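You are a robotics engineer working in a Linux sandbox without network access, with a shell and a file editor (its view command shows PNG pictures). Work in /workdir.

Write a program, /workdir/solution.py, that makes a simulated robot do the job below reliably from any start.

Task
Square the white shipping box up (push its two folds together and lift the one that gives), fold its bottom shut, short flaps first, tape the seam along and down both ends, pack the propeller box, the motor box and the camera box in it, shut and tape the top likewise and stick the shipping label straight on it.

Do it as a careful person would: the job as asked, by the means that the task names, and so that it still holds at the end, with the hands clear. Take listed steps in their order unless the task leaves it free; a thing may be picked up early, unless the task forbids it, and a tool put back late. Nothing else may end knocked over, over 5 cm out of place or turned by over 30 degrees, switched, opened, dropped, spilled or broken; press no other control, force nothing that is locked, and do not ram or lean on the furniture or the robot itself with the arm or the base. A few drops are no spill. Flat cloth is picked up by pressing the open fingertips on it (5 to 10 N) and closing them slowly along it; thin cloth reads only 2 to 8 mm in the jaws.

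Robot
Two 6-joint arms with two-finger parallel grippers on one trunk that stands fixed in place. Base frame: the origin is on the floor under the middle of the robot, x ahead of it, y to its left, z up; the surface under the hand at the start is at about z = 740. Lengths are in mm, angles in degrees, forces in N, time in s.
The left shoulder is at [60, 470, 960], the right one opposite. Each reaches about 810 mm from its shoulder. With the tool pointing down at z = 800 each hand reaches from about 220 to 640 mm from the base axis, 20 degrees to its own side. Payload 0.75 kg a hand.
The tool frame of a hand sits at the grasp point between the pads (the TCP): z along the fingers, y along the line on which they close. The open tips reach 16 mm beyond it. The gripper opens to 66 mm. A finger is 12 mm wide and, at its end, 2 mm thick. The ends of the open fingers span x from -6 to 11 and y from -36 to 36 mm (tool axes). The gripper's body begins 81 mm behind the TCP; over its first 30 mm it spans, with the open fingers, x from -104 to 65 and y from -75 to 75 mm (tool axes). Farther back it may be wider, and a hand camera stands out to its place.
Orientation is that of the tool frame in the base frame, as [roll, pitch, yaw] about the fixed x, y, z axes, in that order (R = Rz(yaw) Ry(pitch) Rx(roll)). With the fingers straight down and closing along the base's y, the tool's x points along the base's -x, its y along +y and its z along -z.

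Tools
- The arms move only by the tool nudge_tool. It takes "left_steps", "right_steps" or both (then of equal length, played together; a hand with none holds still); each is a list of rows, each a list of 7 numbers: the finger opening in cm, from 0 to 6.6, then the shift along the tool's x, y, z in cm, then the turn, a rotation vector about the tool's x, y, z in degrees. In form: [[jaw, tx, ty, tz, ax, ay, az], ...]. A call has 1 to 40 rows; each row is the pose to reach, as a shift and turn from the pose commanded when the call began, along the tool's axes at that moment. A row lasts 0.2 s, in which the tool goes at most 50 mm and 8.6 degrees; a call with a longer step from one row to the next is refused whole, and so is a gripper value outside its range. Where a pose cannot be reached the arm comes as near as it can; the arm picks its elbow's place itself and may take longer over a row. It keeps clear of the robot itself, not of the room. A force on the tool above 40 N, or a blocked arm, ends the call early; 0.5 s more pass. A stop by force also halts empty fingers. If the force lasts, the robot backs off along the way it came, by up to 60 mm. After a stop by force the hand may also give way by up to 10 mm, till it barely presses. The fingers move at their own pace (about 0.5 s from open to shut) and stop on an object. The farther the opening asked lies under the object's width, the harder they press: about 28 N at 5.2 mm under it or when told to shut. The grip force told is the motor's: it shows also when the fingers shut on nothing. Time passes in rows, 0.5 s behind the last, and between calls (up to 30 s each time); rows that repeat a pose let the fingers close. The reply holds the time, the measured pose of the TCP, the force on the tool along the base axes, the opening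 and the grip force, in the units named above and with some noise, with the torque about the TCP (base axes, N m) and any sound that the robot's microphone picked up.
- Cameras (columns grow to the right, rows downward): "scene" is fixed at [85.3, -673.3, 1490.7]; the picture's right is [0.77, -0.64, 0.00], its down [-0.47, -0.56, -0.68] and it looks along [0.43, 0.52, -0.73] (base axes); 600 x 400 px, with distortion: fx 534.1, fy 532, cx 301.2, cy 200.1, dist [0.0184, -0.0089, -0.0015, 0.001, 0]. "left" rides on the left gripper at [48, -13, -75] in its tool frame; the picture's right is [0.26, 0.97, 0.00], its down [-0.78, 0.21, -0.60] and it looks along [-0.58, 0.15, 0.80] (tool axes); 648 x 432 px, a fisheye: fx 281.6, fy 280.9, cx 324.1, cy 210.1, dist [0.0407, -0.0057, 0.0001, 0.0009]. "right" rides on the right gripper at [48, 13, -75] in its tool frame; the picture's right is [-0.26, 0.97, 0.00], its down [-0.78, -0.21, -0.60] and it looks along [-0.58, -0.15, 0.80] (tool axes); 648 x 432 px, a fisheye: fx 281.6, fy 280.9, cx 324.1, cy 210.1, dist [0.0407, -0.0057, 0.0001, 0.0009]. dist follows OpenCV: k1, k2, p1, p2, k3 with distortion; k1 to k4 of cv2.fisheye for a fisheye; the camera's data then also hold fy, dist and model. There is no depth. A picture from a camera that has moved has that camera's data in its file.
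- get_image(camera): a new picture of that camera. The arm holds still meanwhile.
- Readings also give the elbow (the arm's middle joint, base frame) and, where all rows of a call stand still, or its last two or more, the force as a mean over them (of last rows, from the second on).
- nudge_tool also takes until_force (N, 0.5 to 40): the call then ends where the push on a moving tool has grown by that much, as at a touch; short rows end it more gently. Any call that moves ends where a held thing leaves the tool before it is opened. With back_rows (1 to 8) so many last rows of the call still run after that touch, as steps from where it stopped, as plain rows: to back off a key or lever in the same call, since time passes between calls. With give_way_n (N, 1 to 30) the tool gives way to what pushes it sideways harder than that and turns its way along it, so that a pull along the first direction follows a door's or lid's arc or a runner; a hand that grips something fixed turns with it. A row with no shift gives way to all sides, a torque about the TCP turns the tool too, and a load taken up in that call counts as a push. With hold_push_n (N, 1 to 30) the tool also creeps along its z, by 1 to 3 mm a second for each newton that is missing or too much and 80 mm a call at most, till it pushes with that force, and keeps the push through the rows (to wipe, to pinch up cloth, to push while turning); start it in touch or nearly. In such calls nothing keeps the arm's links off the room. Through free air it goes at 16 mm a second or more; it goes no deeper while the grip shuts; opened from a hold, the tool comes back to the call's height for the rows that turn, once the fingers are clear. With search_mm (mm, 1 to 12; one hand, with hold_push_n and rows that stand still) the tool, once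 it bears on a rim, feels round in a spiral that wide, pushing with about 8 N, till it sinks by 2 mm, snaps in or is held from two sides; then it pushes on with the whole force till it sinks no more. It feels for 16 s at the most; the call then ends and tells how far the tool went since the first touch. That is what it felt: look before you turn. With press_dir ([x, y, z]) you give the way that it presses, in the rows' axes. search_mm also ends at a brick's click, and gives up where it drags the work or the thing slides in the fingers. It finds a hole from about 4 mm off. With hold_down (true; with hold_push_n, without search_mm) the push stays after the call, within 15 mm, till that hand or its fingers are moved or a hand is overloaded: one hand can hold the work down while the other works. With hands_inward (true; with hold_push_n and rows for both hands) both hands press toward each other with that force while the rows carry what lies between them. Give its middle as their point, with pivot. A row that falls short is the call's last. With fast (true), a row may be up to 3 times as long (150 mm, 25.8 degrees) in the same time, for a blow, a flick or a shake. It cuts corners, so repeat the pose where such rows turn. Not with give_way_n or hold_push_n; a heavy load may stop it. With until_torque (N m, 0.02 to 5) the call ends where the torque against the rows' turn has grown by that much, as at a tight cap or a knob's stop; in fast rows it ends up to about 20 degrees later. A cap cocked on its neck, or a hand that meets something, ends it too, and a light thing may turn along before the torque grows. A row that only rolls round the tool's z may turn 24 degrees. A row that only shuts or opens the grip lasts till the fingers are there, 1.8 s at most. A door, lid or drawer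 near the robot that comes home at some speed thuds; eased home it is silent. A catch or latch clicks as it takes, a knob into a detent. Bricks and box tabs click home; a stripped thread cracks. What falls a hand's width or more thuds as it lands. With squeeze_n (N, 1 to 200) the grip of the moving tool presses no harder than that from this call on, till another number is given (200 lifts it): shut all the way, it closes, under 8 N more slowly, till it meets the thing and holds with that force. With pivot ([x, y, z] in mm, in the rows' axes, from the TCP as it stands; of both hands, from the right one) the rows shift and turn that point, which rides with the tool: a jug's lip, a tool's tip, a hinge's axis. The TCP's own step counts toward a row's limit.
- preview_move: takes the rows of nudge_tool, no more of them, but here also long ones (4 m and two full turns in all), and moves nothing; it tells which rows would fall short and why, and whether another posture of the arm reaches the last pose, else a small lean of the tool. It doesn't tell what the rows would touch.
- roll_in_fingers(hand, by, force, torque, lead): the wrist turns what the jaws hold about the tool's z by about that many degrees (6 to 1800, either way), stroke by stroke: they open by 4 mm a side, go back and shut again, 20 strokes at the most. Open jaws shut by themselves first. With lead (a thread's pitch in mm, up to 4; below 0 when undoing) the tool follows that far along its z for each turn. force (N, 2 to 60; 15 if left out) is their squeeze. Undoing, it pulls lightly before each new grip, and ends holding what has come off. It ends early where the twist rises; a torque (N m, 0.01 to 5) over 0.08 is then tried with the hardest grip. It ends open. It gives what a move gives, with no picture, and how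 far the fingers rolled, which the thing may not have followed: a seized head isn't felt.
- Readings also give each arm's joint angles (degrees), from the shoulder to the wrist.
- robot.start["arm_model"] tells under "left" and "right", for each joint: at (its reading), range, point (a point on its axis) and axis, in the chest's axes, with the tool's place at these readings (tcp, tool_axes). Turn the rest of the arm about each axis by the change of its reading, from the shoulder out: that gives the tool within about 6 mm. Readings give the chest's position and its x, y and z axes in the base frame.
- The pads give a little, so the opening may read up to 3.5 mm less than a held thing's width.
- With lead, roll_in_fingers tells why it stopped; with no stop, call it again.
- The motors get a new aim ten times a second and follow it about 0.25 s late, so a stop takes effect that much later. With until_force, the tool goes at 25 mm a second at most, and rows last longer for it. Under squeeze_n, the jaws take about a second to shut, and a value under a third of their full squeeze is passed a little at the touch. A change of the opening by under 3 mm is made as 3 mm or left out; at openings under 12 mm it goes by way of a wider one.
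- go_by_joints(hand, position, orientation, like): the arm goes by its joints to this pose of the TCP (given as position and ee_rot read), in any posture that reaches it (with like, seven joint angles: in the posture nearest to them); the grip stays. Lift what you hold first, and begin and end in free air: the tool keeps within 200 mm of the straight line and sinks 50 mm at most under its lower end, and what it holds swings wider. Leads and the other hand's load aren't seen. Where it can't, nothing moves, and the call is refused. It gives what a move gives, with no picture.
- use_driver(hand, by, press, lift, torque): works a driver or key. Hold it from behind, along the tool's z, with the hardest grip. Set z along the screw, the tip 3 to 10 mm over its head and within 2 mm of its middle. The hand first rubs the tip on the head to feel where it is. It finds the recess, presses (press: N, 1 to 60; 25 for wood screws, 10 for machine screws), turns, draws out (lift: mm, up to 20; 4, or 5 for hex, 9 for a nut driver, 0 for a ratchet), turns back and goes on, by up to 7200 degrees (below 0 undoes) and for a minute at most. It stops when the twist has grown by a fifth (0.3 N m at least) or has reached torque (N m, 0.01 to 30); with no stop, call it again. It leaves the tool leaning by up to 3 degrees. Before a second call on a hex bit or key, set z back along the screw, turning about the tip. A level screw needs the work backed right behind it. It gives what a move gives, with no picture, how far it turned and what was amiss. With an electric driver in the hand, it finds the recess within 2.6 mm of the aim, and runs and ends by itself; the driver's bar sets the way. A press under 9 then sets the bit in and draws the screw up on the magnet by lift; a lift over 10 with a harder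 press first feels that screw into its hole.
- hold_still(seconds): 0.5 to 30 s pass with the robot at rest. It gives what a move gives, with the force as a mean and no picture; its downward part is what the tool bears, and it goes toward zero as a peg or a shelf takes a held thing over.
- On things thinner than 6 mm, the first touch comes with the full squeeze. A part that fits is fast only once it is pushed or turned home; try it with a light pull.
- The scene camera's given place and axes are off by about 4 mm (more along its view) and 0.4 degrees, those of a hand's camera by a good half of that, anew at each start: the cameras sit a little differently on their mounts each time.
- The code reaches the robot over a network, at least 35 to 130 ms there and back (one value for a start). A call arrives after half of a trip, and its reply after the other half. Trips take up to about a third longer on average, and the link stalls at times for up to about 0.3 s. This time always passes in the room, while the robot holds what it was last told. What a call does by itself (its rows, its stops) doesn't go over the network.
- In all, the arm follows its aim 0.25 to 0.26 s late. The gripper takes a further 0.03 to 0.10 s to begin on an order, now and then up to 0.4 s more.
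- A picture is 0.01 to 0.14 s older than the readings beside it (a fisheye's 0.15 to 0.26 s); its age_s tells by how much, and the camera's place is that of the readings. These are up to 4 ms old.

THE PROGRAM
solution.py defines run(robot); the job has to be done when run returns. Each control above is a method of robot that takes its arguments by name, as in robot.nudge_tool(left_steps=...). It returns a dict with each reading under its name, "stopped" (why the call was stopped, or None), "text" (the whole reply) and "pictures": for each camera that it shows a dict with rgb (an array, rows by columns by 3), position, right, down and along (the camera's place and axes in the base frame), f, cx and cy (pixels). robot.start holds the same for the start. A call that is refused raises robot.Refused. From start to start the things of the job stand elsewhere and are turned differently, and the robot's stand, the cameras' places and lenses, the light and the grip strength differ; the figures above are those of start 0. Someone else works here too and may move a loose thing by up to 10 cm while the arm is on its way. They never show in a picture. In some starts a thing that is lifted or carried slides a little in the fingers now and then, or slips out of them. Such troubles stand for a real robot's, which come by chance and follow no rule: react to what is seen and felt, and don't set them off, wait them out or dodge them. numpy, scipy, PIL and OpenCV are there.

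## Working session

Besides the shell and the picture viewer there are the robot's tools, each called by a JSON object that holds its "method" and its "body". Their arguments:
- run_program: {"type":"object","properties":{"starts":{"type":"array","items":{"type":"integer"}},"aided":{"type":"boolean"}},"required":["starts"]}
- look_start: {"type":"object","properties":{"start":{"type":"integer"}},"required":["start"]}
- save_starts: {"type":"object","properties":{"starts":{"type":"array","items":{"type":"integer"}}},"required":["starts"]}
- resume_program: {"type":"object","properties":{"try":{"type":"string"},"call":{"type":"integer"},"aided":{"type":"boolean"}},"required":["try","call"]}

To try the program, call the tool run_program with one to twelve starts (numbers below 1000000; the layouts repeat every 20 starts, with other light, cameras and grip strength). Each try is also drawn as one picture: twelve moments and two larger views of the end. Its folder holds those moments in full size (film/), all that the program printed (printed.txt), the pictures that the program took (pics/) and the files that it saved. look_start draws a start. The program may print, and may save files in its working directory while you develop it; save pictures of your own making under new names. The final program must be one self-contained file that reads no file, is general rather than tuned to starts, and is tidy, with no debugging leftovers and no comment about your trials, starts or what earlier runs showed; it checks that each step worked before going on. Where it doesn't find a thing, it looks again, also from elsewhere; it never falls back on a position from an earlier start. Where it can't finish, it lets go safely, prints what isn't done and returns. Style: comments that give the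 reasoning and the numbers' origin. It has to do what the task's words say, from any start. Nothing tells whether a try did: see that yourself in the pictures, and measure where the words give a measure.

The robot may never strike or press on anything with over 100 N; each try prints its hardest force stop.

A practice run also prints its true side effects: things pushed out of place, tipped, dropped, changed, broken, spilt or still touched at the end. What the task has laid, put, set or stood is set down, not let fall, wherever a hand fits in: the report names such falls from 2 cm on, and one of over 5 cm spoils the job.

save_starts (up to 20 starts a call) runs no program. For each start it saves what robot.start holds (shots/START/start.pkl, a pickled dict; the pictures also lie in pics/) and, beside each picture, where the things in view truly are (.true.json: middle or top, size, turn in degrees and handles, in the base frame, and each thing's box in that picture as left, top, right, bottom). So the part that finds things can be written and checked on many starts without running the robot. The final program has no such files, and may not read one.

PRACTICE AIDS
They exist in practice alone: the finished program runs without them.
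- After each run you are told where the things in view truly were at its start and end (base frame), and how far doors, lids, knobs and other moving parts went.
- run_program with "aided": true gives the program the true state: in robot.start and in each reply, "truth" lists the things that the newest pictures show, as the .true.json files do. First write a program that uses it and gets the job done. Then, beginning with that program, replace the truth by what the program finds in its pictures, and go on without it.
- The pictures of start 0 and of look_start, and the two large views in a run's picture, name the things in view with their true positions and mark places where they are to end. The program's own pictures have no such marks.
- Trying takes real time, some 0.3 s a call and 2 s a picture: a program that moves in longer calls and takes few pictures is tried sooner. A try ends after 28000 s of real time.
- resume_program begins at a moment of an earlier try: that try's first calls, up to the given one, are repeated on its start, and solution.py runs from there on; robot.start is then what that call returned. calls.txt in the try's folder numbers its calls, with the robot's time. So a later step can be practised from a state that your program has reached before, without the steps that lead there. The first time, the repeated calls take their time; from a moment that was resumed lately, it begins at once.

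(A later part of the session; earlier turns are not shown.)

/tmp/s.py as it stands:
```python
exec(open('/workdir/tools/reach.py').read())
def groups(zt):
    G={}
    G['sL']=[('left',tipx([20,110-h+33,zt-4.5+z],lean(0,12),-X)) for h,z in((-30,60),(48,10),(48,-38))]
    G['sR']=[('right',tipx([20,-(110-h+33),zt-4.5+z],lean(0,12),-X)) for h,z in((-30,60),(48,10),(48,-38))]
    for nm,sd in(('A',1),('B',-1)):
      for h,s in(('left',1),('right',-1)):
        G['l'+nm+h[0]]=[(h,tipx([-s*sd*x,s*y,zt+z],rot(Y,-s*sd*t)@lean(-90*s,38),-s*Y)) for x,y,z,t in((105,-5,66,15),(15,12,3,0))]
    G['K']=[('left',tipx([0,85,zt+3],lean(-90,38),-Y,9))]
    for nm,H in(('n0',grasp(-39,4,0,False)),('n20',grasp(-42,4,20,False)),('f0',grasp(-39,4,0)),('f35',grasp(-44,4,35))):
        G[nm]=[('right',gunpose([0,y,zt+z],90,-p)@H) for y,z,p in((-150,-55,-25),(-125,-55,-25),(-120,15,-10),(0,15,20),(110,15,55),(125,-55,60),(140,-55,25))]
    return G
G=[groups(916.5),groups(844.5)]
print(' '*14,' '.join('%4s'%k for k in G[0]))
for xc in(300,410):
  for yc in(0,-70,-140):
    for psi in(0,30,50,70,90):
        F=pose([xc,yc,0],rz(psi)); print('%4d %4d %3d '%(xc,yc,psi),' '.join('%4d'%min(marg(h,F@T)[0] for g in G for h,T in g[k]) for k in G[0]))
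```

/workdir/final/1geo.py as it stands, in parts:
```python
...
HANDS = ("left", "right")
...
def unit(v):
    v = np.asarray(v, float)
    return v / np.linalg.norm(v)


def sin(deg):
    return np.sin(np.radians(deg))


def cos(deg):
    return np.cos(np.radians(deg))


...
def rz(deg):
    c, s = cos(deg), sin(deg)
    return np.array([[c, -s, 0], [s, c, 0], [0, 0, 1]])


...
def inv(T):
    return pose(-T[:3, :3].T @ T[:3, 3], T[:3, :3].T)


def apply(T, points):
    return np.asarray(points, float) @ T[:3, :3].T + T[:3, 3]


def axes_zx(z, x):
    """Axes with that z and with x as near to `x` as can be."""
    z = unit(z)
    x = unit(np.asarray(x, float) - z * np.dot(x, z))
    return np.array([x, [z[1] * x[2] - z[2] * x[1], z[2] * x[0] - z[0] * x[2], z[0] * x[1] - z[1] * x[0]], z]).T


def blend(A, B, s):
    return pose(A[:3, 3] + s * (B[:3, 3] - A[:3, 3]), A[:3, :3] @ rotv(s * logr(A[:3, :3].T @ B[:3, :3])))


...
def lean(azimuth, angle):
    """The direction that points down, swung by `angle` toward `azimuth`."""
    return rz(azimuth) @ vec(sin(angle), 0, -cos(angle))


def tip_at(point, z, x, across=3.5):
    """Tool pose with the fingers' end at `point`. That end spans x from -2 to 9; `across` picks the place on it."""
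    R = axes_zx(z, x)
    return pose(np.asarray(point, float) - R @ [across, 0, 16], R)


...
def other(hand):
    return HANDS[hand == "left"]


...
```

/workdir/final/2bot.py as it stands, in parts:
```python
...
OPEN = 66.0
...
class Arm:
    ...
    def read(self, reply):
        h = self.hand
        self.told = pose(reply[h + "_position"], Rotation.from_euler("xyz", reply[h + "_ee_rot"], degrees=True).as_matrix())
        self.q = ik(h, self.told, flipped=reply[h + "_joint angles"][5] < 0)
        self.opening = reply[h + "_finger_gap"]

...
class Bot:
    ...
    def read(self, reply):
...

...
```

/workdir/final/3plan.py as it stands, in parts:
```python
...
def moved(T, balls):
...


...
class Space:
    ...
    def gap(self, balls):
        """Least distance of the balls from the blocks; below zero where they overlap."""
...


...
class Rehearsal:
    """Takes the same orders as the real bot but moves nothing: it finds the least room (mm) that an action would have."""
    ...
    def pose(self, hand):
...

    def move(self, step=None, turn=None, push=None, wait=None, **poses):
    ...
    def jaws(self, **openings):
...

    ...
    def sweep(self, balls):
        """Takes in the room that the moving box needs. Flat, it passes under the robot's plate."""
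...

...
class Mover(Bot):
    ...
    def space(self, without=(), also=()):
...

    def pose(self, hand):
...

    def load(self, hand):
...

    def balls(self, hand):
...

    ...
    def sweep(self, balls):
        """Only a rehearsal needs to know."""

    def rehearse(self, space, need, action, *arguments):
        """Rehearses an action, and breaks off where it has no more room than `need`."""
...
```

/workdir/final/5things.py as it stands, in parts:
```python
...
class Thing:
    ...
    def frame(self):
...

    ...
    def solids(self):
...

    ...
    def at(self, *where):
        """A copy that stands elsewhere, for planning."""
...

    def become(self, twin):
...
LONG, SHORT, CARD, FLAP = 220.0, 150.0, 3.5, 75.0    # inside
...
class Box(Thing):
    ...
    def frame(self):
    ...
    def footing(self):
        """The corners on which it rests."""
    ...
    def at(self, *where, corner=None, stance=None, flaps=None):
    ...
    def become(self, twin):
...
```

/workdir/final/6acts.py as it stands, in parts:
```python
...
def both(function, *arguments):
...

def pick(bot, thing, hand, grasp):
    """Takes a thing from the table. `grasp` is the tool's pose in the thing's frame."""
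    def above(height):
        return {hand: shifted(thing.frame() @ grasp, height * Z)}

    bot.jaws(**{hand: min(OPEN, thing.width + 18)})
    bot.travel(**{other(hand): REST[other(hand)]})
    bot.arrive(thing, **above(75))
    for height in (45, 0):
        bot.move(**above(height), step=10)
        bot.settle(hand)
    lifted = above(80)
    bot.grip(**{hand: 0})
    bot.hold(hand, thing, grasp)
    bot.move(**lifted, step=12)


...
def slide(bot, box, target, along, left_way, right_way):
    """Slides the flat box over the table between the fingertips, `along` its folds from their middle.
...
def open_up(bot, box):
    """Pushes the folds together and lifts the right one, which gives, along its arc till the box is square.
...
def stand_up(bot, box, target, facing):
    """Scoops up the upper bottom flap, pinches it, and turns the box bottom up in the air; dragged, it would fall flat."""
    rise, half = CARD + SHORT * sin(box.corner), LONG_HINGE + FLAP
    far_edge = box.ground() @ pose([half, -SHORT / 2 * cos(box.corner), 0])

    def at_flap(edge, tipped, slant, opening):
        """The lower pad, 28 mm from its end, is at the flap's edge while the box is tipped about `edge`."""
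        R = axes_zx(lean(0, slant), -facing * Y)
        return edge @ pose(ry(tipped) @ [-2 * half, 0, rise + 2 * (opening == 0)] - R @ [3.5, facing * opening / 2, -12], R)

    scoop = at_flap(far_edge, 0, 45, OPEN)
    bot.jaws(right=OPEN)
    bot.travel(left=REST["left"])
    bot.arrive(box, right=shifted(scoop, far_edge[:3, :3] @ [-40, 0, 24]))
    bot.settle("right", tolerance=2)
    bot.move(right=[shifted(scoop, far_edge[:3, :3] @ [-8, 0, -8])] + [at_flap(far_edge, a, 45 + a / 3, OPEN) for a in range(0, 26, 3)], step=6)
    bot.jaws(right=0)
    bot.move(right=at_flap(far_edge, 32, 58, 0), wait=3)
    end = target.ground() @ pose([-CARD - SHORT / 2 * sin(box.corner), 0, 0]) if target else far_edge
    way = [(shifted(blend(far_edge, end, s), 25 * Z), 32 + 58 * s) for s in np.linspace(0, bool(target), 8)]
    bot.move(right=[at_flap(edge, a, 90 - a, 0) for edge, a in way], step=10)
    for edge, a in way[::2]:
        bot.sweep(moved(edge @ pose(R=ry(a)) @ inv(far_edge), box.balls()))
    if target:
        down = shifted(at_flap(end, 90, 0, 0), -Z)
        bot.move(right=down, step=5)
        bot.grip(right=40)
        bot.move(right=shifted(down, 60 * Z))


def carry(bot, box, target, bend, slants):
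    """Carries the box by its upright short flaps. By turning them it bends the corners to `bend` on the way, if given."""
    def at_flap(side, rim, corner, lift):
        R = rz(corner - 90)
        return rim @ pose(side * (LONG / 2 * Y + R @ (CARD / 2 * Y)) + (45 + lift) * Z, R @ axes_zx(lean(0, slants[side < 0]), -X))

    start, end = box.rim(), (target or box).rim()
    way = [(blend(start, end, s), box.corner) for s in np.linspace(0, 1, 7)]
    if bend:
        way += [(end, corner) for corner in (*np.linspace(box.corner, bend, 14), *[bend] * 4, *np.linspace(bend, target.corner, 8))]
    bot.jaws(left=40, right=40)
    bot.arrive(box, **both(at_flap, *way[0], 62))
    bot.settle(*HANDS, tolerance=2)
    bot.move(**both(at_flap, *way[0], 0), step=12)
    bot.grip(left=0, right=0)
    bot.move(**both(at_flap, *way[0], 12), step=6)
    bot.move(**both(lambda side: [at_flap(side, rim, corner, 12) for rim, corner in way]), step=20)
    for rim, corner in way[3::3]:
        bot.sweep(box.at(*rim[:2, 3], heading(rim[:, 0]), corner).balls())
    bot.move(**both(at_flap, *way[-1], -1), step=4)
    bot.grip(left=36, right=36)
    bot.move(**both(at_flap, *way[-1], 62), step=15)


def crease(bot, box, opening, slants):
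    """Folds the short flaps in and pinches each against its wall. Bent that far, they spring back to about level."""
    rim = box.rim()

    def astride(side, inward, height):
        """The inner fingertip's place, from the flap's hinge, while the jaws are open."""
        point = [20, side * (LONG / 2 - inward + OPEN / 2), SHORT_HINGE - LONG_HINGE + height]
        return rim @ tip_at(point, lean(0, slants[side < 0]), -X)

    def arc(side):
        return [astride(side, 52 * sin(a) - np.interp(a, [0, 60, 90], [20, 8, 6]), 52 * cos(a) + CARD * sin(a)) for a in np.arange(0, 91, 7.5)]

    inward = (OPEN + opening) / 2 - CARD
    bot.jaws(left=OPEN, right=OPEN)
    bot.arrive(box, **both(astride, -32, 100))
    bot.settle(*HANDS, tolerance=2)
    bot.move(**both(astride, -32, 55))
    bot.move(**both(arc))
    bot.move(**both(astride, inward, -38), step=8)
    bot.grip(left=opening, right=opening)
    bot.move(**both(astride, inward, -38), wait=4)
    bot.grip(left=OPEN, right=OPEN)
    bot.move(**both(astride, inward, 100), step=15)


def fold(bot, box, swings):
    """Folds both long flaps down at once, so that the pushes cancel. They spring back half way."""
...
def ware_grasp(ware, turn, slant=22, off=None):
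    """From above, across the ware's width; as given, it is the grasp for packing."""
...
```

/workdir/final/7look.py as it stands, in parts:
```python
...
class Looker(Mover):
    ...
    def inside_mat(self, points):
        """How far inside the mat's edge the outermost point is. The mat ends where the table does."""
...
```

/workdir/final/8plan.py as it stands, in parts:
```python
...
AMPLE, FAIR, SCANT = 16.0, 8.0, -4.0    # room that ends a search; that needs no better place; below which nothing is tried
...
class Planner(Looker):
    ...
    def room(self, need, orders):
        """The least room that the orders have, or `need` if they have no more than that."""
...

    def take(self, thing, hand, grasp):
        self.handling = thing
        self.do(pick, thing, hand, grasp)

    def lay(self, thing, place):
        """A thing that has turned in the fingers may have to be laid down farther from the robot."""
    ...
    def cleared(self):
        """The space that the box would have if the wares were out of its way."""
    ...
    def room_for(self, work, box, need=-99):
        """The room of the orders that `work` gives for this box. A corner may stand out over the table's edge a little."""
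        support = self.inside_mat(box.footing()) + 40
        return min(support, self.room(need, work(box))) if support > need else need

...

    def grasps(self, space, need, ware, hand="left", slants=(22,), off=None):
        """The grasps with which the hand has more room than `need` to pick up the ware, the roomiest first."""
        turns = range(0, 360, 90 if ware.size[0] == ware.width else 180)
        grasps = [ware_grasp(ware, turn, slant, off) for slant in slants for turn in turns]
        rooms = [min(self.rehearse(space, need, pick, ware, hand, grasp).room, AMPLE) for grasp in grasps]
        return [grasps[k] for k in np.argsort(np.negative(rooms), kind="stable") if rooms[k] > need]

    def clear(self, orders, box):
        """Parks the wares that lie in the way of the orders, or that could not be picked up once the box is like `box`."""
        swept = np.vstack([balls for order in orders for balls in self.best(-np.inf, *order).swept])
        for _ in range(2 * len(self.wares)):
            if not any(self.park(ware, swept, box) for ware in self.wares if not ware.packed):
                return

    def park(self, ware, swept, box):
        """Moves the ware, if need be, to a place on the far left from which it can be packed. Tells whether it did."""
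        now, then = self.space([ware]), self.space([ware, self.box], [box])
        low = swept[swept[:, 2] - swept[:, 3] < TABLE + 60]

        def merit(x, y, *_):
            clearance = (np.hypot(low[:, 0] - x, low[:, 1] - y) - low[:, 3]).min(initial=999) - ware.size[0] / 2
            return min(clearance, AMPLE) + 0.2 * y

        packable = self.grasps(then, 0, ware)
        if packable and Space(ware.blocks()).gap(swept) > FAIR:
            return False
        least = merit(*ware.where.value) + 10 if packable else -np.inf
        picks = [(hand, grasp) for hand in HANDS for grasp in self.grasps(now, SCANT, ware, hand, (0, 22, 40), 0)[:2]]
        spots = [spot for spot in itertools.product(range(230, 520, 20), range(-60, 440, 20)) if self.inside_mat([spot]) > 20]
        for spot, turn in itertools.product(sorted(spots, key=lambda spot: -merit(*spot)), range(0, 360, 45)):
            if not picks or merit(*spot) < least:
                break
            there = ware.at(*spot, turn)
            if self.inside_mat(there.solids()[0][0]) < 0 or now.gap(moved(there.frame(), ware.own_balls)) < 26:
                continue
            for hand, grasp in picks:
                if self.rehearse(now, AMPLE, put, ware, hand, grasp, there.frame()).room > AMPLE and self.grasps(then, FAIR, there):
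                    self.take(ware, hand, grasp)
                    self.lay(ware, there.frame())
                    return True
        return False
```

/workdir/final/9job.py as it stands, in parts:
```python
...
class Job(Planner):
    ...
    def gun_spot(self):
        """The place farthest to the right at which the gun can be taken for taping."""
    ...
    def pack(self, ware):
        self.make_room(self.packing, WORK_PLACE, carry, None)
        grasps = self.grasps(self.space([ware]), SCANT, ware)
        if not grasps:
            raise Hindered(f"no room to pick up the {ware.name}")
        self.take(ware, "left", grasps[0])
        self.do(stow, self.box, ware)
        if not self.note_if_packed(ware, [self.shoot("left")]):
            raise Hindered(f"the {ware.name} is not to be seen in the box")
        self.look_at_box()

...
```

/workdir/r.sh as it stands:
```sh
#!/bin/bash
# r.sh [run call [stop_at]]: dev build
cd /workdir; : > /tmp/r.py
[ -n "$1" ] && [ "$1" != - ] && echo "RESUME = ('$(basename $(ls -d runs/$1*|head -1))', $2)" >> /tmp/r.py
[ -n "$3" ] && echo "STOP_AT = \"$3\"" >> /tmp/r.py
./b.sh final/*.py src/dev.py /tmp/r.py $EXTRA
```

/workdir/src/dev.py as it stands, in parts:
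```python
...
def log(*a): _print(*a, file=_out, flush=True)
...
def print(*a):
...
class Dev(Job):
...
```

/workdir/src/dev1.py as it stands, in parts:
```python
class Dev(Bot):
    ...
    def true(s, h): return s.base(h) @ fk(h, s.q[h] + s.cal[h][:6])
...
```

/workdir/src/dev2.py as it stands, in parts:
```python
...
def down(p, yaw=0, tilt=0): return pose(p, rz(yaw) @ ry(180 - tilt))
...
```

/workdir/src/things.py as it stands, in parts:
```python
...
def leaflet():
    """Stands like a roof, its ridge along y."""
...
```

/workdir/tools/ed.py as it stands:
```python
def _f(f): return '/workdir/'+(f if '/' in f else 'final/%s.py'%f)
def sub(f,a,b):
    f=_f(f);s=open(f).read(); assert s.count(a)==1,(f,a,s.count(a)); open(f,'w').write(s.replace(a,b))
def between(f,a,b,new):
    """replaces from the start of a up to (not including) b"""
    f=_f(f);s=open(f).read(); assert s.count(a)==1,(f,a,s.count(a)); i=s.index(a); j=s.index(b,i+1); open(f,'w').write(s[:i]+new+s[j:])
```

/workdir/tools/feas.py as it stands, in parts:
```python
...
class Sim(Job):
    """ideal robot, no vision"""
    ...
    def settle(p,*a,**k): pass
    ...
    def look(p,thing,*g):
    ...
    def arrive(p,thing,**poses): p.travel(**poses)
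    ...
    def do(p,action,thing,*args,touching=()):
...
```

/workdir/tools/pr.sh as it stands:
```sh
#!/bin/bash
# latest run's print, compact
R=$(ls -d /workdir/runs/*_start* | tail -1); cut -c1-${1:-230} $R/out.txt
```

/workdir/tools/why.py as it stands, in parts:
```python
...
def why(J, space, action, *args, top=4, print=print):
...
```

```bash
cd /workdir && cp -r final final_bak10 && python3 - <<'E'
exec(open('/workdir/tools/ed.py').read())
between('6acts','def slide(bot','def open_up(','''def slide(bot, box, target, left_way, right_way):
    """Slides the flat box under the fingertips of both hands, which grip the card better than it grips the mat.

    Each way is the x of the fingertips on the box, and the direction and the angle in which the hand leans.
    """
    def on_card(side, ground, height):
        x, azimuth, slant = left_way if side > 0 else right_way
        point = apply(ground, [x, 85 if side > 0 else -185, 2 * CARD + height])
        return tip_at(point, lean(azimuth, slant), -rz(azimuth) @ X, 3.5 + 5.5 * (slant > 0))

    start, end = box.ground(), (target or box).ground()

    def pressing(side, drag):
        return drag * unit((on_card(side, end, 0) - on_card(side, start, 0))[:3, 3] + 1e-6) - 4 * Z

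    bot.jaws(left=0, right=0)
    bot.arrive(box, **both(on_card, start, 60))
    bot.move(**both(on_card, start, 12), step=10)
    bot.settle(*HANDS, tolerance=2)
    bot.move(**both(on_card, start, 0), step=3, push=both(pressing, 0))
    way = [blend(start, end, s) for s in np.linspace(0, 1, 7)]
    bot.move(**both(lambda side: [on_card(side, ground, 0) for ground in way]), step=8, push=both(pressing, 3))
    for ground in way[2::2]:
        bot.sweep(moved(ground @ inv(start), box.balls()))
    bot.move(**both(on_card, end, 60), step=10)


''')
between('8plan','    slide: list(','    stand_up: [','''    slide: list(itertools.product([(x, azimuth, 35) for x in (-30, -100) for azimuth in (-60, -90, -30)], [(0, 45, 0), (60, 45, 0), (0, 45, 25)])),
''')
E
cat > /tmp/y.py <<'E'
def _work(s):
    box=s.box
    for (dx,dy,da),way in [((10,-50,15),((-30,-60,35),(0,45,0))),((50,-20,-25),((-100,-60,35),(0,45,25))),((-40,30,30),((-100,-90,35),(60,45,0))),((0,20,-20),((-30,-30,35),(0,45,0)))]:
        x,y,a=box.where.value[:3]; there=box.at(x+dx,y+dy,a+da)
        log('want',there.where.value,'room %.0f'%s.rehearse(s.space([box]),-99,slide,box,there,*way).room)
        slide(s,box,there,*way)
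        s.look(box,there,box.at())
    raise SystemExit
Dev.work=_work
E
EXTRA=/tmp/y.py ./r.sh 069_start25 80
cat > /tmp/a.py <<'E'
__name__='x'; exec(open('/workdir/tools/feas.py').read())
for k,i in ((20,2),(21,2),(32,2),(37,0)):
    J=Sim(k); w=J.wares[i]; sp=J.space([*J.wares]); print(k,w.where.value,[J.arms[h].errors.value[:6] for h in HANDS])
    for hand in HANDS:
        R=[]
        for t in (0,180):
          for sk in (-20,0,20):
            for sl in (-30,-15,0,11,22,32,42,55):
                for off in {140:(-45,0,45),70:(-12,0,12),52:(0,)}[w.size[0]]:
                    g=pose(R=rz(t))@pose([off,0,w.size[2]/2-3],rz(sk)@axes_zx(lean(0,sl),-X))
                    R.append((int(min(30,J.rehearse(sp,-30,pick,w,hand,g).room)),t,sk,sl,off,g))
        R.sort(key=lambda r:-r[0]); print(hand,R[0][:5],end=' '); why(J,sp,pick,w,hand,R[0][5],top=2)
E
python3 /tmp/a.py | sed -E 's/ +/ /g; s/, /,/g; s/array//g'
```

```text
built 2327
20 [235. -8. 80.] [([ 0.,1.,-0.,1.,-0.,3.]),([-0.,-0.,-0.,1.,0.,-4.])]
left (11,180,-20,55,-12) pick room 11
 11 left body [237. 4. 771.] 31 [216. 61. 799.]
 12 left body read [237. 4. 771.] 31 [217. 58. 803.]
right (0,0,-20,-30,-12) pick room -0
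 -0 right body [233. -20. 771.] 27 [205. 24. 813.]
 4 right body read [233. -20. 771.] 27 [209. 26. 808.]
21 [229. 172. 69.] [([-1.,-0.,0.,3.,0.,-2.]),([-1.,-0.,0.,2.,3.,1.])]
left (16,180,-20,55,-12) pick room 16
 16 left body [233. 183. 811.] 33 [216. 158. 797.]
 25 left q6 [233. 183. 771.] [-29. 36. 124. -71. 61. 160.]
right (-24,0,20,22,12) pick room -25
 -25 right body read [233. 183. 771.] 27 [180. 171. 814.]
 -18 right body [233. 183. 771.] 27 [187. 166. 816.]
32 [245. 122. 77.] [([-1.,0.,-0.,2.,-0.,-3.]),([-1.,0.,-0.,2.,2.,1.])]
left (21,180,-20,42,-12) pick room 22
 22 left body [247. 133. 771.] 31 [227. 185. 807.]
 25 left things [247. 133. 771.] 15 [327. 152. 837.]
right (-4,0,-20,11,12) pick room -5
 -5 right body read [247. 133. 771.] 27 [200. 153. 815.]
 -1 right body [247. 133. 771.] 27 [204. 151. 818.]
37 [468. 98. -77.] [([ 0.,-0.,-0.,-1.,-0.,1.]),([-1.,-0.,-0.,2.,1.,-1.])]
left (8,0,20,42,-45) pick room 9
 9 left things [458. 142. 812.] 25 [486. 164. 812.]
 23 left q5 [458. 142. 812.] [-34. 29. 111. -88. 16. 106.]
right (19,180,-20,42,-45) pick room 19
 19 right q2 [478. 54. 767.] [ 45. 62. 55. 41. 35. -67.]
 21 right things [478. 54. 807.] 37 [479. 82. 795.]
```

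{"method": "resume_program", "body": {"try": "069_start25", "call": 80, "aided": true}}

```text
start 25: the program ran to its end; ended at 243 s after 80 calls; force stops 0; side effects: none; picture: runs/087_start25/film.png
truly, at the start (base frame, mm): white shipping box middle [354.0, -49.0, 742.0], turned -104.0 degrees; propeller box middle [299.0, 381.0, 755.0], turned 26.0 degrees; white shipping box inside top [311.0, -38.0, 818.0], turned -104.0 degrees; motor box middle [392.0, 268.0, 760.0], turned -111.0 degrees; camera box middle [293.0, 171.0, 757.0], turned -177.0 degrees; shipping label middle [509.0, 235.0, 815.0], turned -55.0 degrees; white shipping box left wall middle [363.0, -15.0, 748.0], turned to 2.0 degrees (shut 90.0, open 0.0); label feeder middle [530.0, 250.0, 777.0], turned -55.0 degrees; white shipping box left bottom flap middle [280.0, 6.0, 748.0], turned to 0.0 degrees (shut 90.0, open 0.0); white shipping box left top flap middle [445.0, -36.0, 748.0], turned to 0.0 degrees (shut 90.0, open 0.0); white shipping box front bottom flap middle [268.0, -27.0, 742.0], turned to 0.0 degrees (shut 90.0, open 0.0); white shipping box front top flap middle [440.0, -71.0, 742.0], turned to 0.0 degrees (shut 90.0, open 0.0); white shipping box back wall middle [317.0, -194.0, 751.0], turned to 178.0 degrees (shut 90.0, open 0.0); white shipping box back bottom flap middle [231.0, -172.0, 751.0], turned to 0.0 degrees (shut 90.0, open 0.0); white shipping box back top flap middle [403.0, -216.0, 751.0], turned to 0.0 degrees (shut 90.0, open 0.0); green clip-in battery middle [330.0, 597.0, 754.0], turned -90.0 degrees
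truly, at the end (base frame, mm): white shipping box middle [359.0, -95.0, 742.0], turned -88.0 degrees; propeller box middle [299.0, 381.0, 755.0], turned 26.0 degrees; white shipping box inside top [315.0, -96.0, 818.0], turned -88.0 degrees; motor box middle [392.0, 268.0, 760.0], turned -111.0 degrees; camera box middle [293.0, 171.0, 757.0], turned -177.0 degrees; shipping label middle [509.0, 235.0, 815.0], turned -55.0 degrees; white shipping box right top flap middle [451.0, -276.0, 744.0], turned to -0.0 degrees (shut 90.0, open 0.0); white shipping box right wall middle [366.0, -280.0, 744.0], turned to 2.0 degrees (shut 90.0, open 0.0); white shipping box back top flap middle [453.0, -241.0, 751.0], turned to 0.0 degrees (shut 90.0, open 0.0); white shipping box back wall middle [365.0, -244.0, 751.0], turned to 178.0 degrees (shut 90.0, open 0.0); white shipping box right bottom flap middle [281.0, -283.0, 744.0], turned to 0.0 degrees (shut 90.0, open 0.0); blue tape gun middle [410.0, -587.0, 769.0], turned 0.0 degrees; white shipping box back bottom flap middle [276.0, -248.0, 751.0], turned to 0.0 degrees (shut 90.0, open 0.0); white shipping box left bottom flap middle [273.0, -63.0, 748.0], turned to 0.0 degrees (shut 90.0, open 0.0); white shipping box front bottom flap middle [270.0, -98.0, 742.0], turned to 0.1 degrees (shut 90.0, open 0.0); white shipping box left wall middle [358.0, -59.0, 748.0], turned to 2.0 degrees (shut 90.0, open 0.0)
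truly, parts that move: white shipping box left wall turns from 90 (shut) to 0 (open) degrees: 2 at the start, 2 to 2 on the way, 2 at the end; white shipping box left bottom flap turns from 90 (shut) to 0 (open) degrees: 0 at the start, 0 to 0 on the way, 0 at the end; white shipping box left top flap turns from 90 (shut) to 0 (open) degrees: 0 at the start, 0 to 0 on the way, 0 at the end; white shipping box front bottom flap turns from 90 (shut) to 0 (open) degrees: 0 at the start, 0 to 0.1 on the way, 0.1 at the end; white shipping box front top flap turns from 90 (shut) to 0 (open) degrees: 0 at the start, 0 to 0.1 on the way, 0.1 at the end; white shipping box back wall turns from 90 (shut) to 0 (open) degrees: 178 at the start, 178 to 178 on the way, 178 at the end; white shipping box back bottom flap turns from 90 (shut) to 0 (open) degrees: 0 at the start, 0 to 0 on the way, 0 at the end; white shipping box back top flap turns from 90 (shut) to 0 (open) degrees: 0 at the start, 0 to 0 on the way, 0 at the end
```

```bash
cd /workdir && tools/pr.sh 150 | sed -E 's/ +/ /g'
```

```text
want [365.1 -92.8 1.4 2.4] room -6
 97 look lying [360.6 -88.1 3. 2.3] fl [0. 0. 0. 0.] met 0.78 | off [ 1.6 6.9 -0.2] yaw -88.0 tilt 0 BW=178
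want [ 410.6 -108.1 -22. 2.3] room -14
 call 106 STOP ["left hand out of reach, approached as far as the arm can: row 1 (row 1: the arm would meet the robot's body; short by 5."]
 call 107 STOP ["left hand out of reach, approached as far as the arm can: row 1 (row 1: the arm would meet the robot's body; short by 3."]
 call 108 STOP ["left hand out of reach, approached as far as the arm can: row 1 (row 1: the arm would meet the robot's body; short by 5."]
 call 110 STOP ["left hand out of reach, approached as far as the arm can: row 1 (row 1: the arm would meet the robot's body; short by 5."]
 call 111 STOP ["left hand out of reach, approached as far as the arm can: row 2 (row 2: the arm would meet the robot's body; short by 12"]
 118 look lying [361.5 -87.5 2.8 2.2] fl [0. 0. 0. 0.] met 0.81 | off [ 2.5 7.5 -0.2] yaw -88.0 tilt 0 BW=178
want [321.5 -57.5 32.8 2.2] room -27
 call 125 STOP ["left hand out of reach, approached as far as the arm can: row 1 (row 1: the arm would meet the robot's body; short by 5."]
 call 126 STOP ["left hand out of reach, approached as far as the arm can: row 1 (row 1: the arm would meet the robot's body; short by 13"]
 call 131 STOP ["left hand out of reach, approached as far as the arm can: row 1 (row 1: the arm would meet the robot's body; short by 4."]
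 call 132 STOP ["left hand out of reach, approached as far as the arm can: row 14 (row 14: the arm would meet the robot's body; short by "]
 139 look lying [361.3 -89.1 2.8 2.5] fl [0. 0. 0. 0.] met 0.82 | off [ 2.3 5.9 -0.2] yaw -88.0 tilt 0 BW=178
want [361.3 -69.1 -17.2 2.5] room 11
 160 look lying [361.3 -88.8 2.8 2.5] fl [0. 0. 0. 0.] met 0.82 | off [ 2.3 6.2 -0.2] yaw -88.0 tilt 0 BW=178
END 160 t=243 cpu=4
```

```bash
cd /workdir && cp final_bak10/6acts.py final_bak10/8plan.py final/ && python3 - <<'E'
exec(open('/workdir/tools/ed.py').read())
between('6acts','def slide(bot','def open_up(','''def slide(bot, box, target, left_way, right_way):
    """Slides the flat box over the table between the fingertips. Each way begins with their place along the fold.

    The left hand, which has far to reach, leans with shut fingers; the right one's stand upright and keep the fold down.
    """
    def at_fold(side, ground, out, height):
        if side > 0:
            along, slant, azimuth, spin = left_way
            return ground @ tip_at([along, LONG / 2 + 3 + out, height + 1.5], lean(azimuth, slant), -rz(azimuth + spin) @ X)
        along, slant, facing = right_way
        point = [along, -LONG / 2 - SHORT * cos(box.corner) - out, SHORT * sin(max(box.corner - 4, 0)) + height]
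        return ground @ tip_at(point, lean(90, slant), -facing * Y, 3.5 - 5.5 * facing)

    start, end = box.ground(), (target or box).ground()
    bot.jaws(left=0, right=OPEN)
    bot.arrive(box, **both(at_fold, start, 10, 50))
    bot.move(**both(at_fold, start, 10, 8), step=10)
    bot.settle(*HANDS, tolerance=1.5)
    bot.move(**both(lambda side: [at_fold(side, start, out, -0.5) for out in (10, 0)]), step=3)
    way = [blend(start, end, s) for s in (0, 0, *np.linspace(0, 1, 7))]
    across = way[5][:3, :3] @ unit([left_way[0] - right_way[0], LONG + SHORT, 0])
    bot.move(**both(lambda side: [at_fold(side, ground, 0, -0.5) for ground in way]), step=8, turn=2,
             push=both(lambda side: -6 * side * across - Z))
    for ground in way[4::2]:
        bot.sweep(moved(ground @ inv(start), box.balls()))
    bot.move(**both(lambda side: [at_fold(side, end, 8, height) for height in (2, 20)]), step=5)
    bot.move(**both(at_fold, end, 10, 60))


''')
E
cat > /tmp/a.py <<'E'
__name__='x'; exec(open('/workdir/tools/feas.py').read())
for k in L:
    J=Sim(k); J.gun.become(J.gun_spot()); sp=J.cleared(); box=J.box
    def one(h,w):
        lw,rw=(w,(0,0,1)) if h=='left' else ((0,36,-90,90),w)
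        class R(Rehearsal):
            def travel(s,**p):
                Rehearsal.travel(s,**{h:p[h]}); s.at.update(p); s.q.update({o:np.zeros(6) for o in p if o!=h})
            def sweep(s,b): pass
        r=R(J.arms,sp,-999); slide(r,box,None,lw,rw); return int(min(r.room,25))
    Lw=[(a,*r) for a in (0,-45,-85,-110) for r in ((36,-90,90),(44,-65,90),(24,-90,90),(44,-30,90),(40,-30,0),(40,-60,0),(40,-90,0))]
    Rw=[(a,s,f) for a in (0,45,85,-45) for s in (0,-12,12) for f in (1,-1)]
    l=sorted(((one('left',w),w) for w in Lw),key=lambda x:-x[0]); r=sorted(((one('right',w),w) for w in Rw),key=lambda x:-x[0])
    print(k,box.where.value[:3],*l[:3],'R',*r[:2],'box %d'%min(sp.gap(box.balls()),99))
E
python3 /tmp/a.py | sed -E 's/ +/ /g; s/, /,/g; s/array//g'
```

```text
20 [ 443. -164. -8.] (25,(-45,40,-30,0)) (25,(-85,24,-90,90)) (25,(-85,40,-30,0)) R (25,(0,0,1)) (25,(0,0,-1)) box 14
21 [ 342. -147. 29.] (13,(0,24,-90,90)) (-1,(0,36,-90,90)) (-2,(0,40,-90,0)) R (25,(0,0,1)) (25,(0,0,-1)) box 56
22 [ 321. -124. -4.] (25,(0,40,-30,0)) (25,(0,40,-90,0)) (25,(-45,24,-90,90)) R (25,(0,0,1)) (25,(0,0,-1)) box 62
23 [ 303. -138. 4.] (24,(0,24,-90,90)) (21,(0,36,-90,90)) (21,(0,40,-90,0)) R (25,(0,0,1)) (25,(0,0,-1)) box 23
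24 [ 434. -218. 11.] (25,(0,40,-60,0)) (25,(-45,40,-60,0)) (25,(-45,40,-90,0)) R (25,(0,0,1)) (25,(0,0,-1)) box 67
25 [355. -43. -14.] (25,(0,40,-60,0)) (25,(0,40,-90,0)) (25,(-45,24,-90,90)) R (25,(0,0,1)) (25,(0,0,-1)) box 12
26 [ 333. -179. -0.] (25,(0,40,-30,0)) (25,(0,40,-90,0)) (25,(-45,24,-90,90)) R (25,(0,0,1)) (25,(0,0,-1)) box 97
27 [ 454. -160. -4.] (25,(0,40,-30,0)) (25,(-45,40,-30,0)) (25,(-45,40,-90,0)) R (25,(0,0,1)) (25,(0,0,-1)) box 61
28 [ 492. -123. -32.] (20,(-45,40,-30,0)) (14,(-110,40,-30,0)) (12,(-85,40,-30,0)) R (25,(0,0,1)) (25,(0,0,-1)) box 25
29 [ 369. -139. 6.] (25,(0,36,-90,90)) (25,(0,24,-90,90)) (25,(0,40,-30,0)) R (25,(0,0,1)) (25,(0,0,-1)) box 99
30 [ 382. -182. -0.] (25,(0,40,-30,0)) (25,(0,40,-90,0)) (25,(-45,24,-90,90)) R (25,(0,0,1)) (25,(0,0,-1)) box 97
31 [385. -72. -3.] (25,(0,36,-90,90)) (25,(0,44,-65,90)) (25,(0,24,-90,90)) R (25,(0,0,1)) (25,(0,0,-1)) box 99
32 [ 423. -160. -12.] (25,(0,40,-60,0)) (25,(-45,24,-90,90)) (25,(-45,40,-90,0)) R (25,(0,0,1)) (25,(0,0,-1)) box 44
33 [ 436. -179. -0.] (25,(0,40,-30,0)) (25,(0,40,-90,0)) (25,(-45,24,-90,90)) R (25,(0,0,1)) (25,(0,0,-1)) box 98
34 [ 432. -135. -19.] (25,(0,40,-60,0)) (25,(-45,36,-90,90)) (25,(-45,40,-60,0)) R (25,(0,0,1)) (25,(0,0,-1)) box 82
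35 [ 359. -175. 6.] (25,(0,36,-90,90)) (25,(0,24,-90,90)) (25,(0,40,-30,0)) R (25,(0,0,1)) (25,(0,0,-1)) box 99
36 [ 266. -129. 6.] (-1,(0,24,-90,90)) (-2,(0,36,-90,90)) (-12,(0,40,-90,0)) R (25,(0,0,1)) (25,(0,0,-1)) box 99
37 [ 423. -124. -4.] (25,(0,40,-30,0)) (25,(-45,24,-90,90)) (25,(-45,40,-30,0)) R (25,(0,0,1)) (25,(0,0,-1)) box 95
38 [ 329. -226. -17.] (25,(0,40,-30,0)) (25,(0,40,-60,0)) (25,(-45,36,-90,90)) R (25,(45,0,1)) (25,(45,0,-1)) box 17
39 [ 486. -226. 8.] (25,(-110,40,-60,0)) (25,(-110,40,-90,0)) (24,(-85,40,-60,0)) R (25,(0,0,1)) (25,(0,0,-1)) box 78
```

```bash
cd /workdir && python3 - <<'E'
exec(open('/workdir/tools/ed.py').read())
sub('6acts','''            return ground @ tip_at([along, LONG / 2 + 3 + out, height + 1.5], lean(azimuth, slant), -rz(azimuth + spin) @ X)''',
'''            point = [along, LONG / 2 + 3 + 3 * cos(spin) + out, height + 1.5]
            return ground @ tip_at(point, lean(azimuth, slant), -rz(azimuth + spin) @ X, 3.5 + 5.5 * cos(spin))''')
between('8plan','    slide: list(','    stand_up: [','''    slide: [((along, *left), right) for along in (0, -45, 45, -90) for left in ((36, -90, 90), (24, -90, 90), (40, -60, 0), (40, -30, 0))
            for right in ((0, 0, 1), (0, 0, -1), (0, -12, 1), (45, 0, 1))],
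''')
between('6acts','def pick(bot','    bot.travel(**{other(hand)','''def pick(bot, thing, hand, grasp, skew=0):
    """Takes a thing from the table. `grasp` is the tool's pose in the thing's frame. Jaws set `skew` turn it as they shut."""
    def above(height):
        T = thing.frame() @ grasp
        return {hand: pose(T[:3, 3] + height * Z, rz(skew) @ T[:3, :3])}

    bot.jaws(**{hand: min(OPEN, thing.width + 18 + abs(skew))})
''')
sub('8plan','''    def take(self, thing, hand, grasp):
        self.handling = thing
        self.do(pick, thing, hand, grasp)''','''    def take(self, thing, *how):
        self.handling = thing
        self.do(pick, thing, *how)''')
between('8plan','    def grasps(self','    def clear(','''    def grasps(self, space, need, ware, hand="left", slants=(22,), offs=(None,), skews=(0,)):
        """The ways (hand, grasp, skew) to pick up the ware with more room than `need`, the roomiest and plainest first."""
        turns = range(0, 360, 90 if ware.size[0] == ware.width else 180)
        ways = [(hand, ware_grasp(ware, turn, slant, off), skew) for skew in skews for off in offs for slant in slants for turn in turns]
        rooms = [min(self.rehearse(space, need, pick, ware, *way).room, AMPLE) for way in ways]
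        return [ways[k] for k in np.argsort(np.negative(rooms), kind="stable") if rooms[k] > need]

    def any_grasps(self, space, ware):
        """A few ways for each hand. Odd grasps are taken only where plain ones have little room."""
        end = (ware.size[0] - 46) / 2
        odd = (0, 22, 40, -20, 55), (0, end, -end)
        for need, variety in (FAIR, ((0, 22, 40), (0,))), (FAIR, odd), (SCANT, (*odd, (0, 20, -20))):
            yield [way for hand in HANDS for way in self.grasps(space, need, ware, hand, *variety)[:3]]

''')
between('8plan','        picks = [(hand, grasp)','        return False\n' if False else '        spots = [spot','')
s=open('/workdir/final/8plan.py').read(); i=s.index('        for spot, turn in itertools.product(sorted(spots')
s=s[:i]+'''        spots = sorted((spot for spot in spots if merit(*spot) > least), key=lambda spot: -merit(*spot))
        for ways in self.any_grasps(now, ware):
            for spot, turn in itertools.product(spots if ways else [], range(0, 360, 45)):
                there = ware.at(*spot, turn)
                if self.inside_mat(there.solids()[0][0]) < 0 or now.gap(moved(there.frame(), ware.own_balls)) < 26:
                    continue
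                for way in ways:
                    if self.rehearse(now, AMPLE, put, ware, *way[:2], there.frame()).room > AMPLE and self.grasps(then, FAIR, there):
                        self.take(ware, *way)
                        self.lay(ware, there.frame())
                        return True
        return False
'''
open('/workdir/final/8plan.py','w').write(s)
sub('9job','self.take(ware, "left", grasps[0])','self.take(ware, *grasps[0])')
E
cat > tools/fa.sh <<'E'
#!/bin/bash
# fa.sh layouts... : offline planning on two CPUs; details in v/f_N.txt
cd /workdir; export OMP_NUM_THREADS=1 OPENBLAS_NUM_THREADS=1
printf '%s\n' "$@" | xargs -P2 -I{} sh -c 'V=1 timeout ${T:-400} python3 tools/feas.py {} > v/f_{}.txt 2>&1'
for k in "$@"; do grep -h "^[0-9]* [0-9]*s \|While\|Error" v/f_$k.txt | sed -E 's/ \.//g' | cut -c1-220; done
E
chmod +x tools/fa.sh; time tools/fa.sh 20 21 22 27 28 37 38 39
```

```text
20 117s park:p pick:7 park:c slide:19 carry:25 carry:21 carry:33 carry:32 tape:7
21 57s park:p park:m pick:5 park:c slide:22 carry:25 carry:21 carry:40 carry:38 shove:9
While trying to open the flat box: no room to open up the shipping box.
22 8s park:p park:m open_:-7
27 47s pick:-3 park:c slide:19 park:m carry:19 carry:25 park:p carry:28 carry:36 shove:13
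28 42s park:p park:m slide:14 carry:25 carry:21 carry:33 carry:33
37 46s pick:5 park:p park:m slide:17 carry:19 carry:29 carry:49 pick:4 carry:42
38 81s park:p slide:23 open_:7 park:m slide:12 carry:25 park:c carry:21 carry:21 carry:22 shove:8
While trying to bend the long top flaps out: no room to carry the shipping box.
39 49s park:p park:m slide:15 park:p carry:19 carry:3 creas:-1 park:c shove:13 NOPARK:c carry:-4
real	3m58.017s
user	7m28.475s
sys	0m0.326s
```

```bash
cd /workdir && (tail -n 12 v/f_22.txt; tail -n 42 v/f_39.txt; head -12 v/f_27.txt; grep -A2 "tape room" v/f_20.txt) | sed -E 's/ +/ /g' | grep -v "^ [1-9][0-9]\+ " | cut -c1-160; cat > /tmp/a.py <<'E'
__name__='x'; exec(open('/workdir/tools/feas.py').read())
J=Sim(22); J.gun.become(J.gun_spot()); sp=J.cleared(); box=J.box
for w in [(321,-124,-4),(310,-100,0),(300,-100,5),(310,-140,-5)]:
    b=box.at(*w); print(w); why(J,sp,open_up,b,top=2); [why(J,sp,stand_up,b.at(corner=35),None,f,top=2) for f in (1,-1)]; print(sp.gap(b.at(corner=92).balls()))
E
python3 /tmp/a.py | sed -E 's/ +/ /g'
```

```text
 park propeller box True [375. 84. -83.] [270. 340. 0.] 0s
 park motor box True [252. 98. -87.] [410. 340. -0.] 0s
 () [ 321. -124. -4. 2.] open_up room -7
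While trying to open the flat box: no room to open up the shipping box.
22 8s . . . . park:p . . park:m open_:-7
 () [524. 60. 61.] pick room 14
 park propeller box True [524. 60. 61.] [490. 60. 90.] 0s
 park motor box True [365. -1. -48.] [370. 280. 0.] 0s
 ((-45, 40, -60, 0), (0, 0, 1)) [ 486. -226. 8. 2.] [ 432. -172. 17. 2.] slide room 15
 park propeller box True [490. 60. 90.] [510. 280. -0.] 0s
 (1,) [ 432. -172. 17. 35.] [360. -87. 0. 45.] stand_up room 16
 ((0, 20),) [360. -87. 0. 90.] [424. -59. 56. 90.] carry room 3
 3 left stretch [ 330. 3. 1023.]
 ((2, 22),) [424. -59. 56. 90.] crease room -1
 -1 left stretch [ 351. 17. 1028.]
 0 right stretch [ 579. -141. 1028.]
 park camera box True [382. 173. -96.] [410. 200. 180.] 0s
 (90, 50, -45) [424. -59. 56. 90.] [443. -23. 58. 90.] shove room 13
 park camera box False [410. 200. 180.] [410. 200. 180.] 3s
 ((0, 20),) [441. -45. 66. 90.] [441. 63. 30. 90.] carry room -4
While trying to bend the long top flaps out: no room to carry the shipping box.
39 49s . . . . park:p . . park:m slide:15 . . . park:p . carry:19 carry:3 creas:-1 . . park:c shove:13 . . . . . NOPARK:c carry:-4
 () [474. 33. -88.] pick room -3
 -3 left things [474. 21. 771.] 27 [503. 74. 799.]
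 park camera box True [474. 33. -88.] [310. 260. 90.] 1s
 () [ 427. -160. 5. 2.] open_up room 14
 park motor box True [343. 78. -19.] [510. 220. -0.] 0s
 (1,) [ 427. -160. 5. 35.] [360. -87. 1. 45.] stand_up room 15
 () [426. 213. 77.] pick room 11
 (55, 0) [387. -72. 57. 90.] tape room 7
 7 right things [ 566. -193. 973.] 35 [ 593. -206. 875.]
(321, -124, -4)
open_up room -7
 12 right q6 [ 302. -395. 757.] [ -10. 24. 144. 66. 38. -164.]
 20 left table [330. 3. 756.]
stand_up room -22
 -22 right body read [ 216. -175. 836.] 26 [ 165. -163. 822.]
 -22 right body [ 216. -175. 836.] 26 [ 170. -173. 822.]
stand_up room -22
 -22 right body read [ 215. -182. 836.] 30 [ 164. -168. 822.]
 -22 right body [ 215. -182. 836.] 30 [ 170. -178. 822.]
64.01069835281875
(310, -100, 0)
open_up room -1
 20 left table [310. 27. 756.]
 21 right q6 [ 310. -371. 757.] [ -4. 24. 142. 65. 38. -161.]
stand_up room -22
 -22 right body read [ 208. -158. 836.] 26 [ 157. -149. 822.]
 -22 right body [ 208. -158. 836.] 26 [ 163. -159. 822.]
stand_up room -22
 -22 right body read [ 208. -165. 836.] 30 [ 157. -155. 822.]
 -22 right body [ 208. -165. 836.] 30 [ 163. -164. 822.]
65.49461351539243
(300, -100, 5)
open_up room -16
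 18 left q5 [289. 22. 757.] [-57. 36. 108. -71. 14. 95.]
 20 left table [289. 26. 756.]
stand_up room -23
 -23 right body read [ 204. -167. 836.] 26 [ 152. -162. 821.]
 -22 right body [ 204. -167. 836.] 26 [ 159. -172. 822.]
stand_up room -23
 -23 right body read [ 204. -174. 836.] 30 [ 152. -167. 821.]
 -22 right body [ 204. -174. 836.] 30 [ 159. -176. 822.]
67.51805260360032
(310, -140, -5)
open_up room -22
 1 right q6 [ 286. -410. 757.] [ -14. 23. 147. 65. 38. -168.]
 19 right body read [ 285. -422. 764.] 15 [ 223. -476. 832.]
stand_up room -23
 -23 right body read [ 204. -189. 836.] 26 [ 153. -176. 821.]
 -22 right body [ 204. -189. 836.] 26 [ 158. -186. 822.]
stand_up room -23
 -23 right body read [ 203. -196. 836.] 30 [ 152. -181. 821.]
 -22 right body [ 203. -196. 836.] 30 [ 158. -191. 822.]
75.31521544179691
```

```bash
cd /workdir && python3 - <<'E'
exec(open('/workdir/tools/ed.py').read())
sub('8plan','self.inside_mat(box.footing()) + 40','self.inside_mat(box.footing()) + 62')
sub('6acts','''    bot.arrive(box, **both(at_flap, *way[0], 62))''','''    bot.arrive(box, **both(at_flap, *way[0], 56))''')
sub('6acts','''    bot.move(**both(at_flap, *way[-1], 62), step=15)''','''    bot.move(**both(at_flap, *way[-1], 56), step=15)''')
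sub('6acts','both(astride, -32, 100))','both(astride, -32, 90))')
sub('6acts','both(astride, inward, 100), step=15)','both(astride, inward, 90), step=15)')
E
cat > /tmp/a.py <<'E'
__name__='x'; exec(open('/workdir/tools/feas.py').read())
J=Sim(22); J.gun.become(J.gun_spot()); sp=J.cleared(); box=J.box; print(J.gun.where.value)
for w in [(350,-124,-4),(350,-100,0),(360,-100,-5),(370,-140,-5),(360,-60,-10)]:
    b=box.at(*w); print(w,[int(J.room(-99,[o])) for o in [(sp,open_up,b),(sp,stand_up,b.at(corner=35),None),(sp,slide,box,b)]])
b=box.at(360,-100,-5);why(J,sp,open_up,b,top=2);why(J,sp,stand_up,b.at(corner=35),None,1,top=2)
E
python3 /tmp/a.py | sed -E 's/ +/ /g'; tools/fa.sh 39
```

```text
[ 500. -640. 0.]
(350, -124, -4) [10, -15, 16]
(350, -100, 0) [3, -15, 14]
(360, -100, -5) [-12, -15, 14]
(370, -140, -5) [9, -11, 15]
(360, -60, -10) [-21, -15, 12]
open_up room -13
 -13 left things [371. 26. 756.] 15 [433. 91. 811.]
 20 left table [371. 26. 756.]
stand_up room -16
 -16 right body read [ 254. -149. 836.] 27 [ 182. -135. 837.]
 -15 right body [ 254. -149. 836.] 27 [ 187. -143. 838.]
39 35s park:p park:m slide:15 park:p carry:19 carry:9 park:c carry:22 park:c carry:47 shove:7
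```

```bash
cd /workdir && cat > /tmp/a.py <<'E'
__name__='x'; exec(open('/workdir/tools/feas.py').read())
J=Sim(22); J.gun.become(J.gun_spot()); sp=J.cleared(); box=J.box
for c in (35,42):
  for x in (360,370,380,390):
    b=box.at(x,-150,-5,corner=c); r=Rehearsal(J.arms,sp,-999); sw=[]; r.sweep=lambda balls: sw.append(int(sp.gap(balls))); stand_up(r,b,None,1)
    print(c,x,'hand %d'%r.room,'sweep',sw[0],'flat %d'%sp.gap(b.balls()),'open %d'%J.room(-99,[(sp,open_up,box.at(x,-150,-5))]))
print(J.leaflet.where.value)
E
python3 /tmp/a.py; grep -h -A1 "open_up" runs/069*/out.txt runs/07[345]*/out.txt | grep look | sed -E 's/ +/ /g' | cut -c1-70; python3 -c "
import json;print([ (t['name'],t.get('centre'),t.get('size'),t.get('yaw')) for t in json.load(open('/workdir/shots/2/pics/000_scene.true.json')) if 'leaf' in t['name']])" 2>&1 | tail -1
```

```text
35 360 hand -15 sweep 12 flat 24 open 16
35 370 hand -11 sweep 2 flat 14 open 14
35 380 hand -2 sweep -6 flat 4 open 4
35 390 hand 7 sweep -6 flat -4 open -4
42 360 hand 0 sweep 9 flat 24 open 16
42 370 hand 0 sweep 0 flat 14 open 14
42 380 hand 6 sweep -5 flat 4 open 4
42 390 hand 14 sweep -5 flat -4 open -4
[ 606. -174.   -5.]
 146 look lying [ 376.1 -198.2 11.6 36.3] fl [0. 0. 0. 0.] met 0.81 | 
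 114 look lying [388.9 -78.8 13.8 2.6] fl [0. 0. 0. 0.] met 0.80 | off
 153 look lying [388.1 -76.5 13.6 2.7] fl [0. 0. 0. 0.] met 0.79 | off
 171 look lying [388.6 -74.7 13.5 2.5] fl [0. 0. 0. 0.] met 0.82 | off
 191 look lying [384.7 -56.5 13.7 2.6] fl [0. 0. 0. 0.] met 0.79 | off
 209 look lying [385.8 -54. 13.5 2.4] fl [0. 0. 0. 0.] met 0.80 | off 
 160 look lying [ 405.5 -149.4 17.1 38.1] fl [0. 0. 0. 0.] met 0.77 | 
TypeError: string indices must be integers, not 'str'
```

```bash
cd /workdir && python3 - <<'E'
exec(open('/workdir/tools/ed.py').read())
sub('6acts','[-40, 0, 24]','[-38, 0, 20]')
sub('6acts','[-8, 0, -8]','[-10, 0, 0]')
E
tools/fa.sh 22 23; sed -E 's/ +/ /g' v/f_22.txt | grep -v "^ [1-9][0-9]\+ " | cut -c1-160 | head -20
```

```text
22 159s park:p slide:3 open_:3 park:m stand:-3 carry:46 carry:21 carry:24 carry:19 tape:0
While trying to stand the box bottom up: no free way for the right arm.
23 12s park:p park:c slide:25 park:m
 park propeller box True [375. 84. -83.] [270. 340. 0.] 0s
 ((0, 36, -90, 90), (0, 0, 1)) [ 321. -124. -4. 2.] [ 377. -151. -8. 2.] slide room 3
 3 left things [334. -3. 754.] 21 [437. 77. 836.]
 () [ 377. -151. -8. 2.] open_up room 3
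 6 left things [396. -15. 817.] 17 [423. 80. 824.]
 park motor box True [252. 98. -87.] [410. 340. -0.] 0s
 (1,) [ 377. -151. -8. 35.] [333. -60. 10. 45.] stand_up room -3
 -3 right body read [ 267. -194. 844.] 27 [ 196. -176. 846.]
 0 right body [ 267. -194. 844.] 27 [ 201. -184. 846.]
 (50, -30) [340. -40. 49. 90.] [ 360. -126. 66. 90.] flip room 14
 () [270. 340. 0.] pick room 12
 (55, 0) [338. -61. 49. 90.] tape room 0
 0 right things [ 499. -205. 973.] 35 [ 525. -221. 875.]
 7 left q5 [294. 2. 886.] [-63. 19. 108. -3. 10. 3.]
22 159s . . . . park:p slide:3 open_:3 . . park:m stand:-3 carry:46 carry:21 . . . . . . carry:24 . . . . . . . carry:19 . . . tape:0 . . . . .
```

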